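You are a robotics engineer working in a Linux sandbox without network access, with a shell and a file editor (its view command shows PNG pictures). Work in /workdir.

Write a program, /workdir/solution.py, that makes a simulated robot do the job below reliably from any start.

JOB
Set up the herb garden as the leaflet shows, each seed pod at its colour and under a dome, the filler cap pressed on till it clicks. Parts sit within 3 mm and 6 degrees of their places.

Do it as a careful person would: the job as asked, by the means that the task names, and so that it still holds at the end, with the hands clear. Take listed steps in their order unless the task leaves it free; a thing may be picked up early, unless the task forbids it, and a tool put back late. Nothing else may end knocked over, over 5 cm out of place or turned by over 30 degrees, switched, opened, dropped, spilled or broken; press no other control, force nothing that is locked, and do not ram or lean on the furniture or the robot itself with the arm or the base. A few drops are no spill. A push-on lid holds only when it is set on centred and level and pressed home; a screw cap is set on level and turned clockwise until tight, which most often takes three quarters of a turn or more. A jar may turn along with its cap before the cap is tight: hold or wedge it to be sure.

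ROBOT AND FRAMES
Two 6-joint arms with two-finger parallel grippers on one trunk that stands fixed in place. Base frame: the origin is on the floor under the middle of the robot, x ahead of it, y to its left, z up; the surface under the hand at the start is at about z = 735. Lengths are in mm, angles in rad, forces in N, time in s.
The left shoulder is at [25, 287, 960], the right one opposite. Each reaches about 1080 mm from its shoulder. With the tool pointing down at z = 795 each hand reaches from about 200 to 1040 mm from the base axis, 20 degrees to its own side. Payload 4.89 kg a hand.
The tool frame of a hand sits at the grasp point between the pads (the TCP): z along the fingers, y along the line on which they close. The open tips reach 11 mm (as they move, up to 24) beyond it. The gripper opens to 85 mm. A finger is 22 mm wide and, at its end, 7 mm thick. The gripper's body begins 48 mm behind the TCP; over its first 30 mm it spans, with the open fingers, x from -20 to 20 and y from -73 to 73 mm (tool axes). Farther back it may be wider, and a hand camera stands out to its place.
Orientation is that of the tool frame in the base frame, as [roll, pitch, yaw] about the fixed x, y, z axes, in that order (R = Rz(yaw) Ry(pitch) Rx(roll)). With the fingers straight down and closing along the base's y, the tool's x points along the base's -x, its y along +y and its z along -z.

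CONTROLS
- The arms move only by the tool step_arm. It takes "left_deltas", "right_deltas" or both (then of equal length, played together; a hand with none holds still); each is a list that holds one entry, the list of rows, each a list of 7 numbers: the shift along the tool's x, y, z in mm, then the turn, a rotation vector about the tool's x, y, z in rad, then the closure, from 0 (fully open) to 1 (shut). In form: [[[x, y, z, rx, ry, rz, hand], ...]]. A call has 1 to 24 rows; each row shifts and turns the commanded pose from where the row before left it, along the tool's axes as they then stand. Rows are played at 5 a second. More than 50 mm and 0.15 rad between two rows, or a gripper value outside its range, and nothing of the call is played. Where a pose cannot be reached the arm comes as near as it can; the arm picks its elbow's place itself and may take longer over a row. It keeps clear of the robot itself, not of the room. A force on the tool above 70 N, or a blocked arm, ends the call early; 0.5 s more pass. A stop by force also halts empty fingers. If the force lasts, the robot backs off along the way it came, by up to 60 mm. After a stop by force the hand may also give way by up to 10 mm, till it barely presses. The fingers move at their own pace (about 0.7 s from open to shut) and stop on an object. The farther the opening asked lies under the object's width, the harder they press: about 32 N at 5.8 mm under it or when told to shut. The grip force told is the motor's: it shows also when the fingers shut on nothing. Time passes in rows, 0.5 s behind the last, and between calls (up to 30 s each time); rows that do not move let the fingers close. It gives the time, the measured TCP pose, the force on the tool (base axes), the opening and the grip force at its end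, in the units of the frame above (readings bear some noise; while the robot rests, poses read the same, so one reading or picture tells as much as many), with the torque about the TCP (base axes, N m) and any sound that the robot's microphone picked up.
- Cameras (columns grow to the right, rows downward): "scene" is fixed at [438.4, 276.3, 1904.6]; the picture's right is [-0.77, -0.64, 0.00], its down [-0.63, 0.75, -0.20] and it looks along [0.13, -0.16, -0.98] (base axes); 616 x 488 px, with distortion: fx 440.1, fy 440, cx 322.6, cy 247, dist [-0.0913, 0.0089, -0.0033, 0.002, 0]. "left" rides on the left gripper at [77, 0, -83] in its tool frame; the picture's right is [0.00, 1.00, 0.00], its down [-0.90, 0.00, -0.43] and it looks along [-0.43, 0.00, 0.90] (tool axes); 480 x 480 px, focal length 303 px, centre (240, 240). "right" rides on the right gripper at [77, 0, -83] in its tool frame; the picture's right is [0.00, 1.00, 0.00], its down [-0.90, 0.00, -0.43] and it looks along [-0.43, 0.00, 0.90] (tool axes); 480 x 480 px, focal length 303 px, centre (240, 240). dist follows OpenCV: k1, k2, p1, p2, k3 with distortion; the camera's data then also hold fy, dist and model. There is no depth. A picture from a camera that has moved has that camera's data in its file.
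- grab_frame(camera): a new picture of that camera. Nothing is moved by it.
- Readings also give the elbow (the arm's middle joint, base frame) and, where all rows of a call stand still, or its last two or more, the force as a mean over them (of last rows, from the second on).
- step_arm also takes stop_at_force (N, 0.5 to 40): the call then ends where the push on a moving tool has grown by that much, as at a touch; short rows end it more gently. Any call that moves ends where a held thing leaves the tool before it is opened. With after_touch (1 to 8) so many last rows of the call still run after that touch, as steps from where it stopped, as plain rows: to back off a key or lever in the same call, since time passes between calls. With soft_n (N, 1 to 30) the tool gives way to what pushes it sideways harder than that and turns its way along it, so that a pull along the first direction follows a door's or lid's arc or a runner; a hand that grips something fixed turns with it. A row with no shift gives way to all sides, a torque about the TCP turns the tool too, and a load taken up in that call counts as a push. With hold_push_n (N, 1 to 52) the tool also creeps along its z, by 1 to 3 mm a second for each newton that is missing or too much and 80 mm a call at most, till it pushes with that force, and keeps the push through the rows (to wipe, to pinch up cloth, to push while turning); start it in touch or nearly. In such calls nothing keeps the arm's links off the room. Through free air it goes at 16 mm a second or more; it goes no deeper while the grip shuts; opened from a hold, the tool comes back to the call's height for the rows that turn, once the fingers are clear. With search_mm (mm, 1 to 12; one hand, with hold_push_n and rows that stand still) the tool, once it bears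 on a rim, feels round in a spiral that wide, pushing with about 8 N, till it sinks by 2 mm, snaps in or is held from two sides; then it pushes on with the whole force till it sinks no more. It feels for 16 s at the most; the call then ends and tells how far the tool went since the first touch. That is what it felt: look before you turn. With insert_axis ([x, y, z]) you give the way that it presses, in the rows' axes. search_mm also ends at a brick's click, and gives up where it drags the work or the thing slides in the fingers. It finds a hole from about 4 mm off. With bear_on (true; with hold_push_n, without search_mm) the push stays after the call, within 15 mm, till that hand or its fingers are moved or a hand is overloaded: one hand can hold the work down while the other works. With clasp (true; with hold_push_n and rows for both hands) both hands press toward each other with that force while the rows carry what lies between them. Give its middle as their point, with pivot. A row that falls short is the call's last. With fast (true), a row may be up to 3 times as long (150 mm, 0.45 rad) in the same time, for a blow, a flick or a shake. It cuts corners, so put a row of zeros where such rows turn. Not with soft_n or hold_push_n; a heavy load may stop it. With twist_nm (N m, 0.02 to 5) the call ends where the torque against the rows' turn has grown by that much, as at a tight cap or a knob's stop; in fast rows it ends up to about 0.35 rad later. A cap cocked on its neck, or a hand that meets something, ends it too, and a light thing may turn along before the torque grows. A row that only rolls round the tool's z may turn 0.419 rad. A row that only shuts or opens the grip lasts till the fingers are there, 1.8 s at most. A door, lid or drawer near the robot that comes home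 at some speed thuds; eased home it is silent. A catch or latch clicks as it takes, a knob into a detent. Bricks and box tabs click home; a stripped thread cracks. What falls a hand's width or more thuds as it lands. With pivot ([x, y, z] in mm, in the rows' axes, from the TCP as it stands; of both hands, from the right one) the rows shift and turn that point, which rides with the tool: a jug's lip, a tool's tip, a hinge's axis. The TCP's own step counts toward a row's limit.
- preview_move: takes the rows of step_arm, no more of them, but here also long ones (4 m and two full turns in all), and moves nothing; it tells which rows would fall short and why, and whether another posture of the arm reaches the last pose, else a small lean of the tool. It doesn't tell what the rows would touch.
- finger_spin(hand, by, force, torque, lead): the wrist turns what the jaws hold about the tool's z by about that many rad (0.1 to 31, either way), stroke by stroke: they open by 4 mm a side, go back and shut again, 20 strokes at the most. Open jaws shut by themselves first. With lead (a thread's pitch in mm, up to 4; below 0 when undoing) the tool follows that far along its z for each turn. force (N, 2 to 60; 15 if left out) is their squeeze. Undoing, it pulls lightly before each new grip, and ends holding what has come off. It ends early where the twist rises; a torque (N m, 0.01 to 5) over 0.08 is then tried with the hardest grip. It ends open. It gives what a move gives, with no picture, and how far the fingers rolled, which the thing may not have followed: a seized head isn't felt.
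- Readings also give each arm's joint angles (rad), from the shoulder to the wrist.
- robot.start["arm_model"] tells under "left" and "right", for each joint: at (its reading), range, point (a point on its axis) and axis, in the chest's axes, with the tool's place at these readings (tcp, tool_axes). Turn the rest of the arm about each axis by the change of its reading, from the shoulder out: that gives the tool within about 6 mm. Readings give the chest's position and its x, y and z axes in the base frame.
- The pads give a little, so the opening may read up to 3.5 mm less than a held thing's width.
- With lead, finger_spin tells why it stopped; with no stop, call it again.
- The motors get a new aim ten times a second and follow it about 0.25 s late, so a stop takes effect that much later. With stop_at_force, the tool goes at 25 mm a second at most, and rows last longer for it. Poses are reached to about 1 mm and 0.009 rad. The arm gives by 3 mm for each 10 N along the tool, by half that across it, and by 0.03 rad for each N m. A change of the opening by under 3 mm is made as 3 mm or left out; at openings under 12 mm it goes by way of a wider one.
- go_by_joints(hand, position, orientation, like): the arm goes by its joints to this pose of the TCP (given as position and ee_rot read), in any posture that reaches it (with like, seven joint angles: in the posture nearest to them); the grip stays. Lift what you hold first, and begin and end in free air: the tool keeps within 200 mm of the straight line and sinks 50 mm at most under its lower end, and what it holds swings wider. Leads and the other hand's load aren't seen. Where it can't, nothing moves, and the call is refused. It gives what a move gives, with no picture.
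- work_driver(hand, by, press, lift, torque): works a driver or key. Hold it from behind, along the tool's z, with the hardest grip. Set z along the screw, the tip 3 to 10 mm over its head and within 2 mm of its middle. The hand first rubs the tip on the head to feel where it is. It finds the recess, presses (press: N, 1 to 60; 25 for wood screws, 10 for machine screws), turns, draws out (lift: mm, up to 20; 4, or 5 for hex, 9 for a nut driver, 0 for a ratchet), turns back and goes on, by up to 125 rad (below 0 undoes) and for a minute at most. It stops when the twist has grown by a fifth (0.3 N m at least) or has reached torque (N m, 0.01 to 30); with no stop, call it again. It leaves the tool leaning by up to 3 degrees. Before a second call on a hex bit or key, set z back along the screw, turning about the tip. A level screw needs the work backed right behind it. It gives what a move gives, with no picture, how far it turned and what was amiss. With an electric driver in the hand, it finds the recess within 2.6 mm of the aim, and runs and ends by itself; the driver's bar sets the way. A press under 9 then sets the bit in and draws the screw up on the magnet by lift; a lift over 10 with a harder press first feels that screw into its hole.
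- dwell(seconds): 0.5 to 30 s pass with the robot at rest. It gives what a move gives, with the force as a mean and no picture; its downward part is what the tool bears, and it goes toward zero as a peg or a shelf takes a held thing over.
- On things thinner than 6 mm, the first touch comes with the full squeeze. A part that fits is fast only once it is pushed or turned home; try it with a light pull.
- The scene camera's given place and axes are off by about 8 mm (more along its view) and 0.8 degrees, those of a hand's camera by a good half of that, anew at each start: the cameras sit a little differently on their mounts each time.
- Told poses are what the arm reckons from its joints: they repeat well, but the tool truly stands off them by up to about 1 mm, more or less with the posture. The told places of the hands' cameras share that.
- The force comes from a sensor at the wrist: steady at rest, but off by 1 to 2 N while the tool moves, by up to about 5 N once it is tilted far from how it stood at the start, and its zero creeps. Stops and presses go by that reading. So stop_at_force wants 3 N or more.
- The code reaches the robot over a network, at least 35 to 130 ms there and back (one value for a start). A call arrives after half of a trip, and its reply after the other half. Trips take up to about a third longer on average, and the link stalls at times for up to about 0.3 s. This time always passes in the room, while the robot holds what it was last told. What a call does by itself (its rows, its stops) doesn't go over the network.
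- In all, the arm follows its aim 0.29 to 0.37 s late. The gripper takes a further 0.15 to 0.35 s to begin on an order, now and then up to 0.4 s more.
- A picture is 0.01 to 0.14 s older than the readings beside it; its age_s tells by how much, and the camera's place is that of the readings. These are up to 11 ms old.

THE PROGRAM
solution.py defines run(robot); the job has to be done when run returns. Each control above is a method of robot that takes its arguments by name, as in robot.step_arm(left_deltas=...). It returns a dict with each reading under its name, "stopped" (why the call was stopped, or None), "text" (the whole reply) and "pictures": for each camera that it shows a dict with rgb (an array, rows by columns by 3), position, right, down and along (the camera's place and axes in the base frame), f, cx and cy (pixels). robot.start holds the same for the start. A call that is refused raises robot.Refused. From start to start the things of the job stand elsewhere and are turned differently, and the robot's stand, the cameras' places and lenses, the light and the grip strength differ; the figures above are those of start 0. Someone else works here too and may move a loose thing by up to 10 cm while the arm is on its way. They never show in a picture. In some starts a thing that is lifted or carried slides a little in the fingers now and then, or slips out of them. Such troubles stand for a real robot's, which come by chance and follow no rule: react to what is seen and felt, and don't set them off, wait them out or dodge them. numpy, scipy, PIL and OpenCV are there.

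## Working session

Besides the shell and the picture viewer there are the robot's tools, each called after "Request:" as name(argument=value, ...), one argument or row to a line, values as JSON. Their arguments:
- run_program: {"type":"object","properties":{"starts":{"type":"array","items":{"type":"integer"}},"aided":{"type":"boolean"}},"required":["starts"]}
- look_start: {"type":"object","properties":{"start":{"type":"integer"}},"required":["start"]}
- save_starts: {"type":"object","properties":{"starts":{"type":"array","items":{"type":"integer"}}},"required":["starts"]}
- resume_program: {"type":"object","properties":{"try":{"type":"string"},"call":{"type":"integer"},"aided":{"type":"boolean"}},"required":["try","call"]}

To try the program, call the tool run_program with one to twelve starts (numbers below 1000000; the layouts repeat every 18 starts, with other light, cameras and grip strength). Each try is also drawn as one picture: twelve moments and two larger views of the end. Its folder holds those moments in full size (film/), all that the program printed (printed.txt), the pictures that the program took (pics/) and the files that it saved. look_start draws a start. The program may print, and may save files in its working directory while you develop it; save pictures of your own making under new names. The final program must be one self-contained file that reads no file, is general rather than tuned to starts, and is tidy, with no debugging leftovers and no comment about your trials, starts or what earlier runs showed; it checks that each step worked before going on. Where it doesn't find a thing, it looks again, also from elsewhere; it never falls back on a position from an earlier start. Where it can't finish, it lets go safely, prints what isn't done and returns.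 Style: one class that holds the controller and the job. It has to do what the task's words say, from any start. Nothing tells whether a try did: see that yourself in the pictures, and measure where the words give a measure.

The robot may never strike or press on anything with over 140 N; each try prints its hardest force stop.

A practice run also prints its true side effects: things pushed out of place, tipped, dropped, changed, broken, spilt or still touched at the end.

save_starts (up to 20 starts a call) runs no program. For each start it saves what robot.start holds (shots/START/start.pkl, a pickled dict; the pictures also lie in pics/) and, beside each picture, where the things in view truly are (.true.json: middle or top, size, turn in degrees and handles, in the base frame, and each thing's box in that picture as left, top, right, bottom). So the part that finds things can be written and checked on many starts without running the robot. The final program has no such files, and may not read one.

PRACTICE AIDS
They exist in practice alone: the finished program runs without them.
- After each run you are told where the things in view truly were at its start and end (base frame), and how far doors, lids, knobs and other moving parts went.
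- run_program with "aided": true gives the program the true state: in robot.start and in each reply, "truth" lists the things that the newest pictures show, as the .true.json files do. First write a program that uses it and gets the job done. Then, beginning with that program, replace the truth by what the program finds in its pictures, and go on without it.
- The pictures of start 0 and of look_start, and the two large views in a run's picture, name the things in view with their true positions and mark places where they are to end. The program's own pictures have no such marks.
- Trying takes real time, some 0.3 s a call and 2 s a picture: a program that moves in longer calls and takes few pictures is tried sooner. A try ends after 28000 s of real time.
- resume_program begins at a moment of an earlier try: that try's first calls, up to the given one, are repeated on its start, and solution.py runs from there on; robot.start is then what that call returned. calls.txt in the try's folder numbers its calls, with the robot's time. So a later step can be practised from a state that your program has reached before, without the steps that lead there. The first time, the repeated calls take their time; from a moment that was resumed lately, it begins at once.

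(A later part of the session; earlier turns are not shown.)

View /tmp/fm.png

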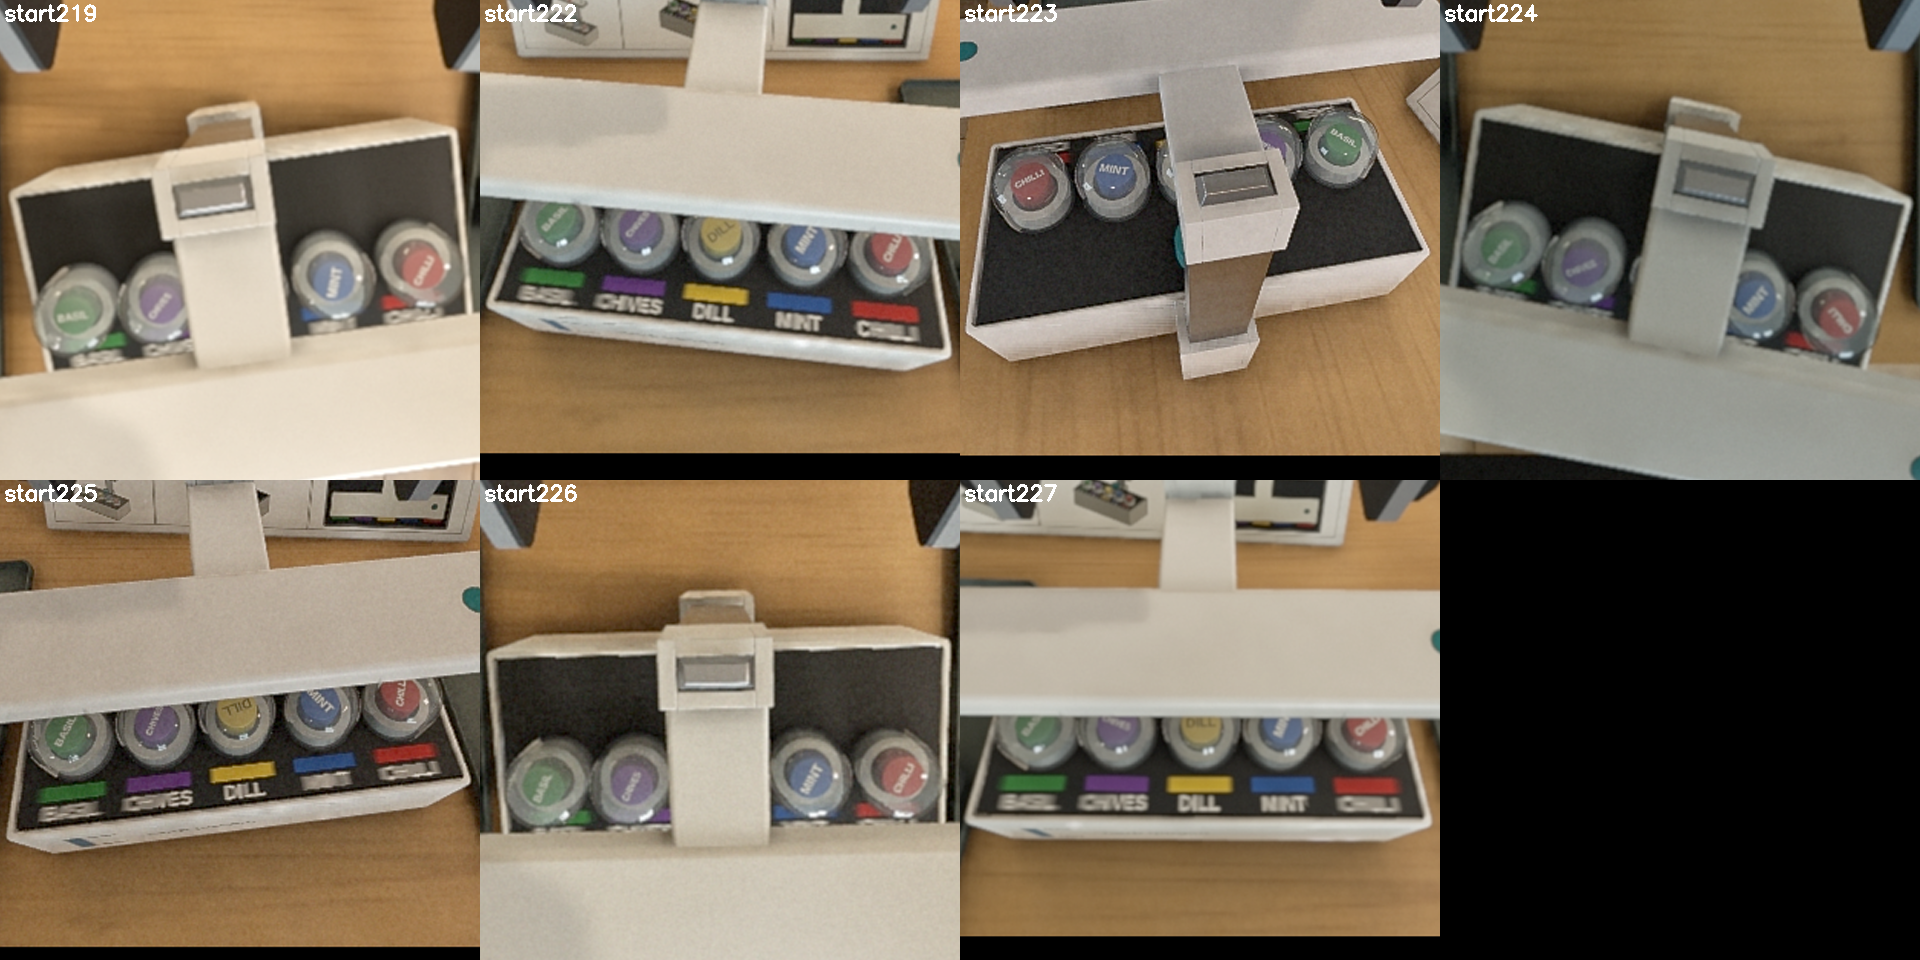

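View /tmp/ep221.png

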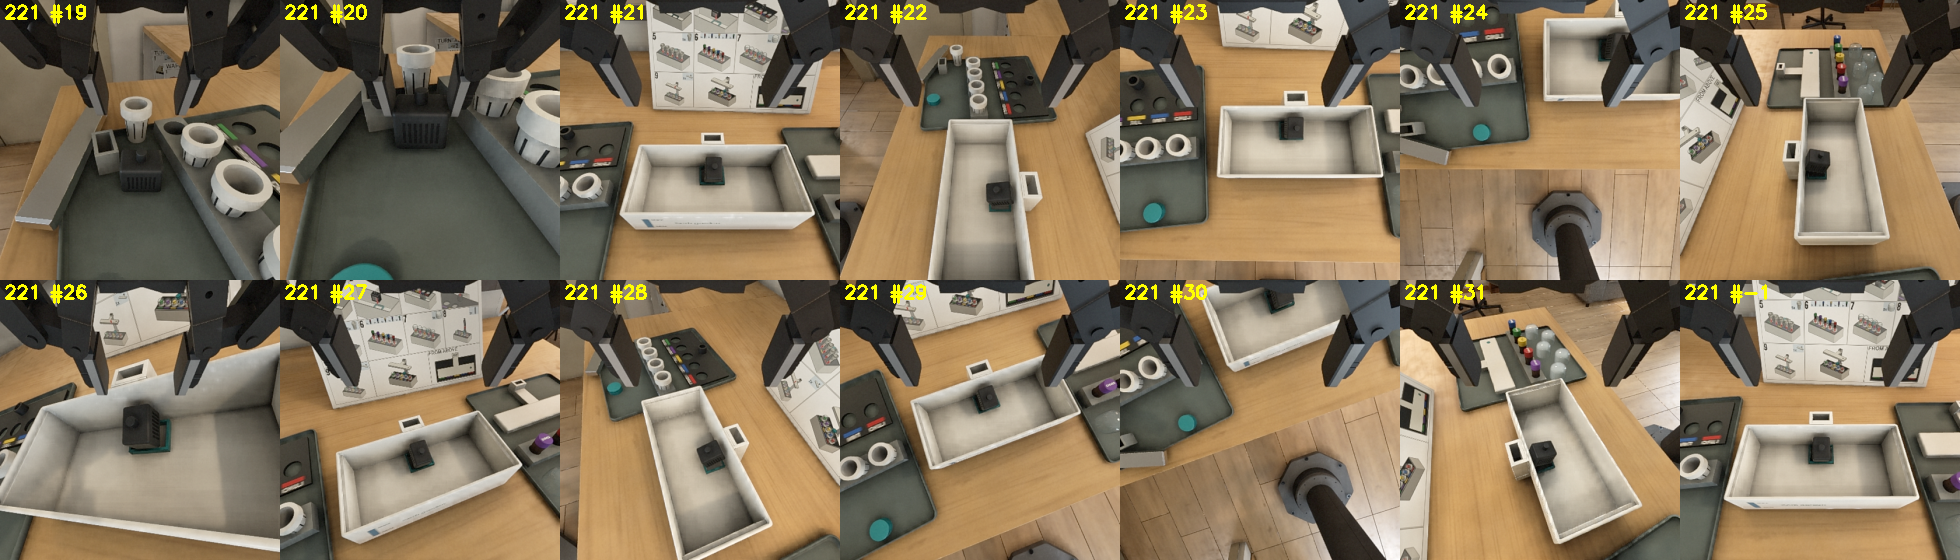

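View /tmp/ep.png

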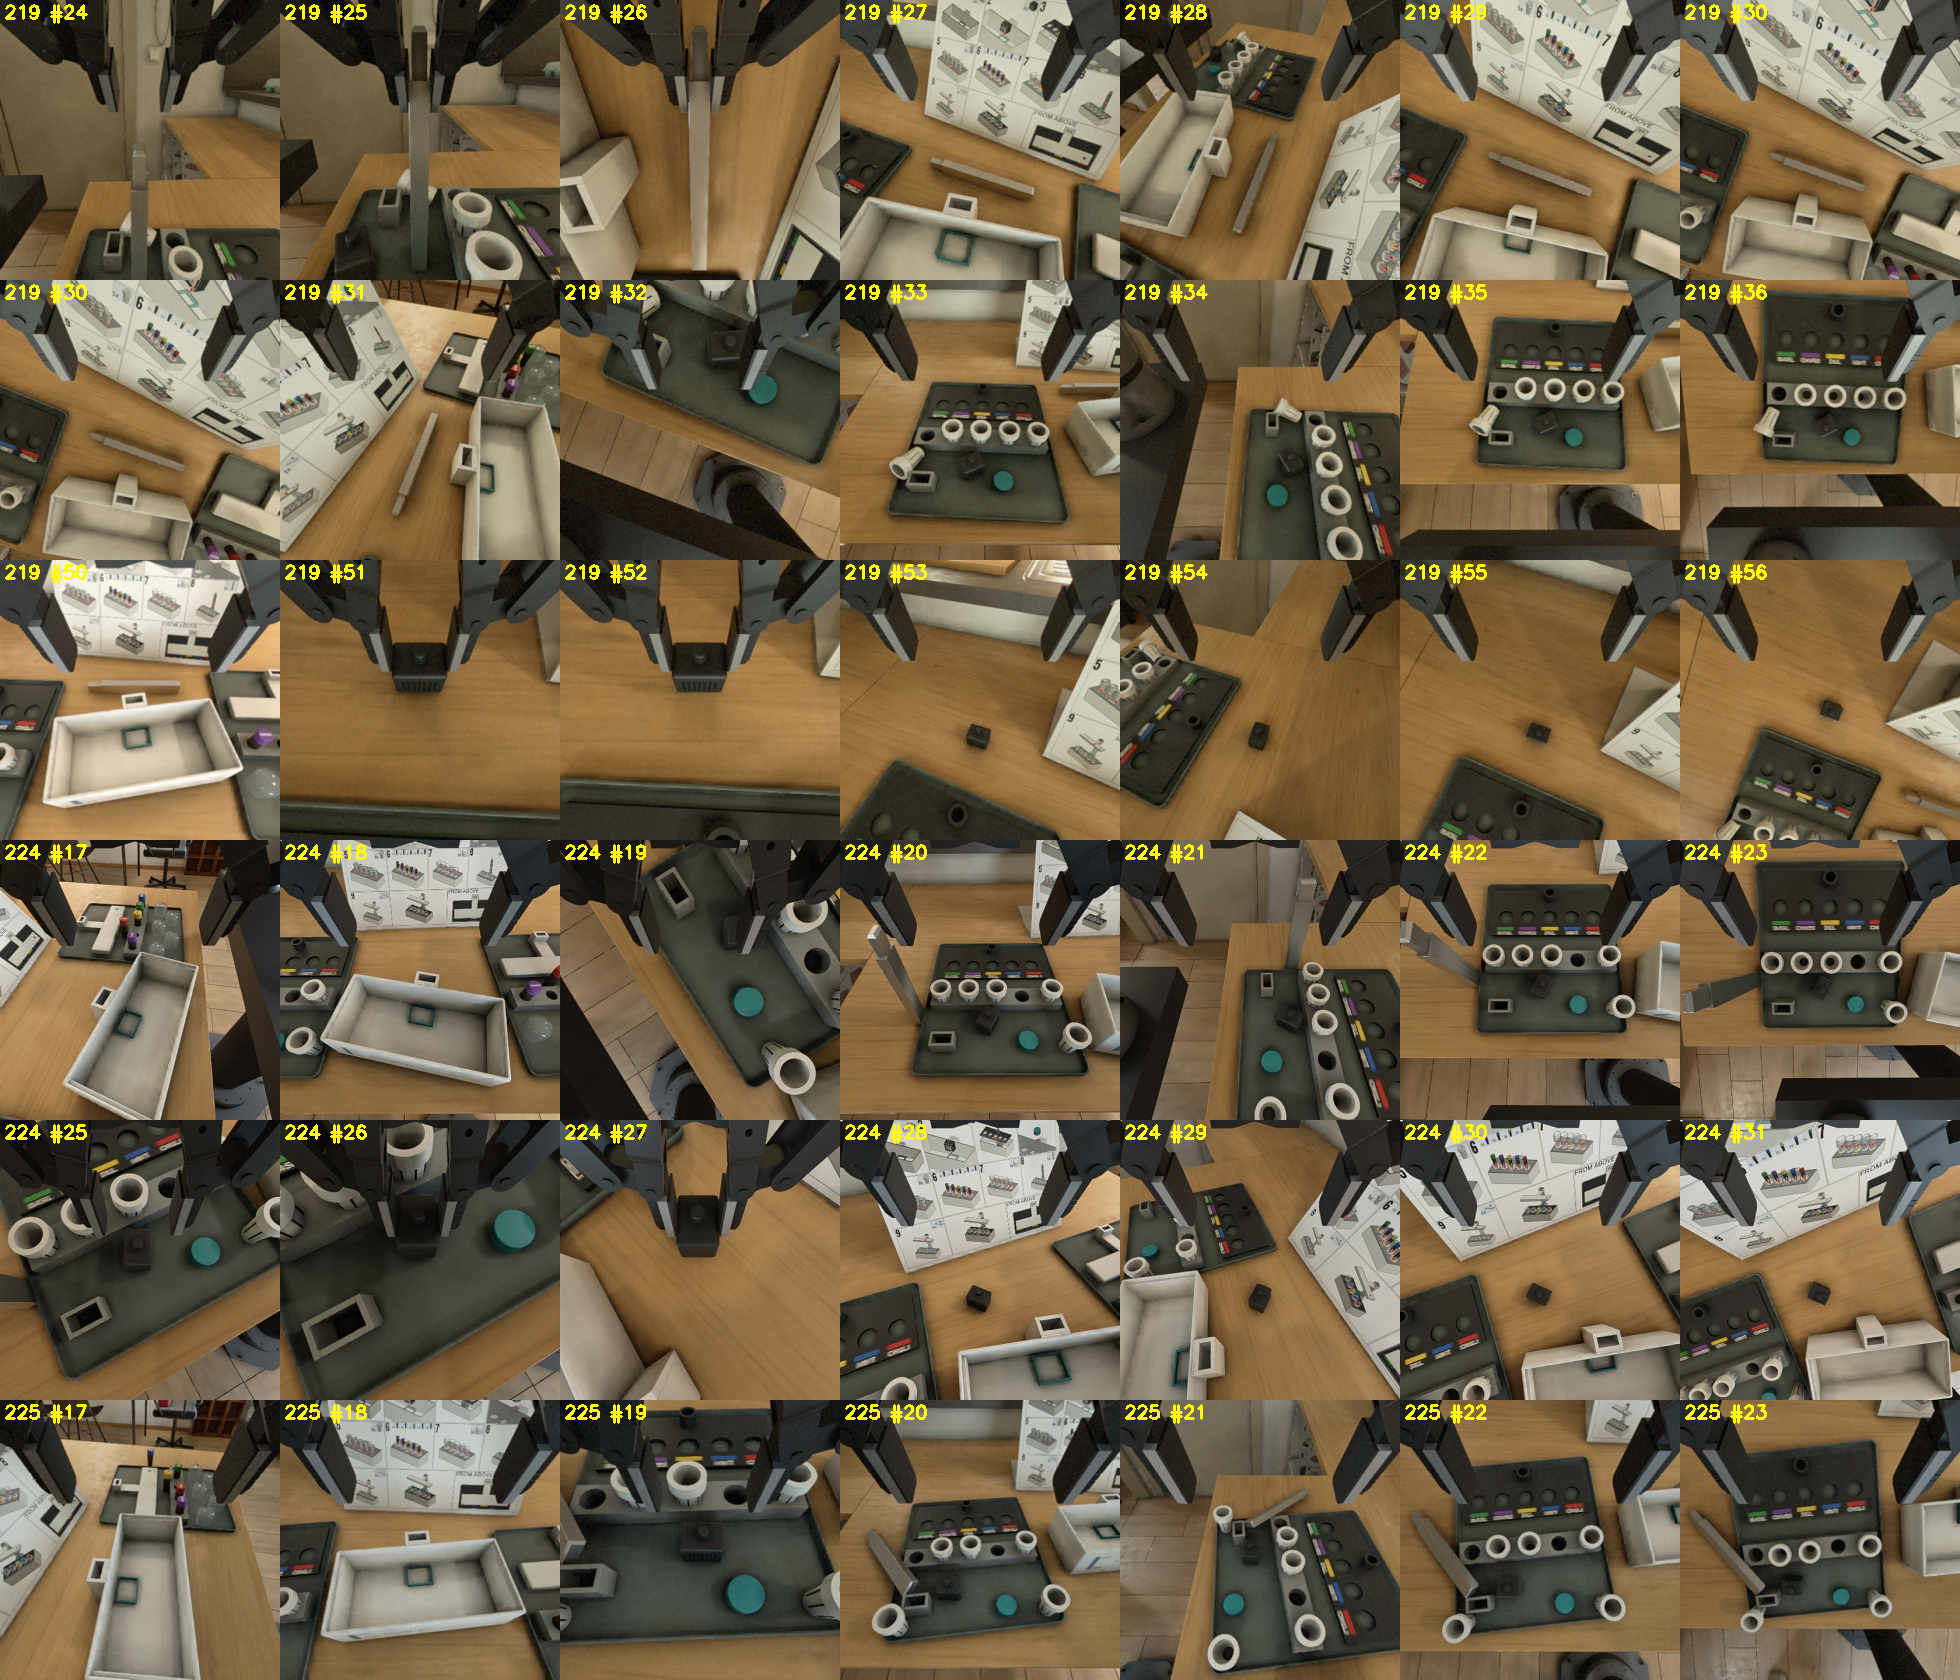

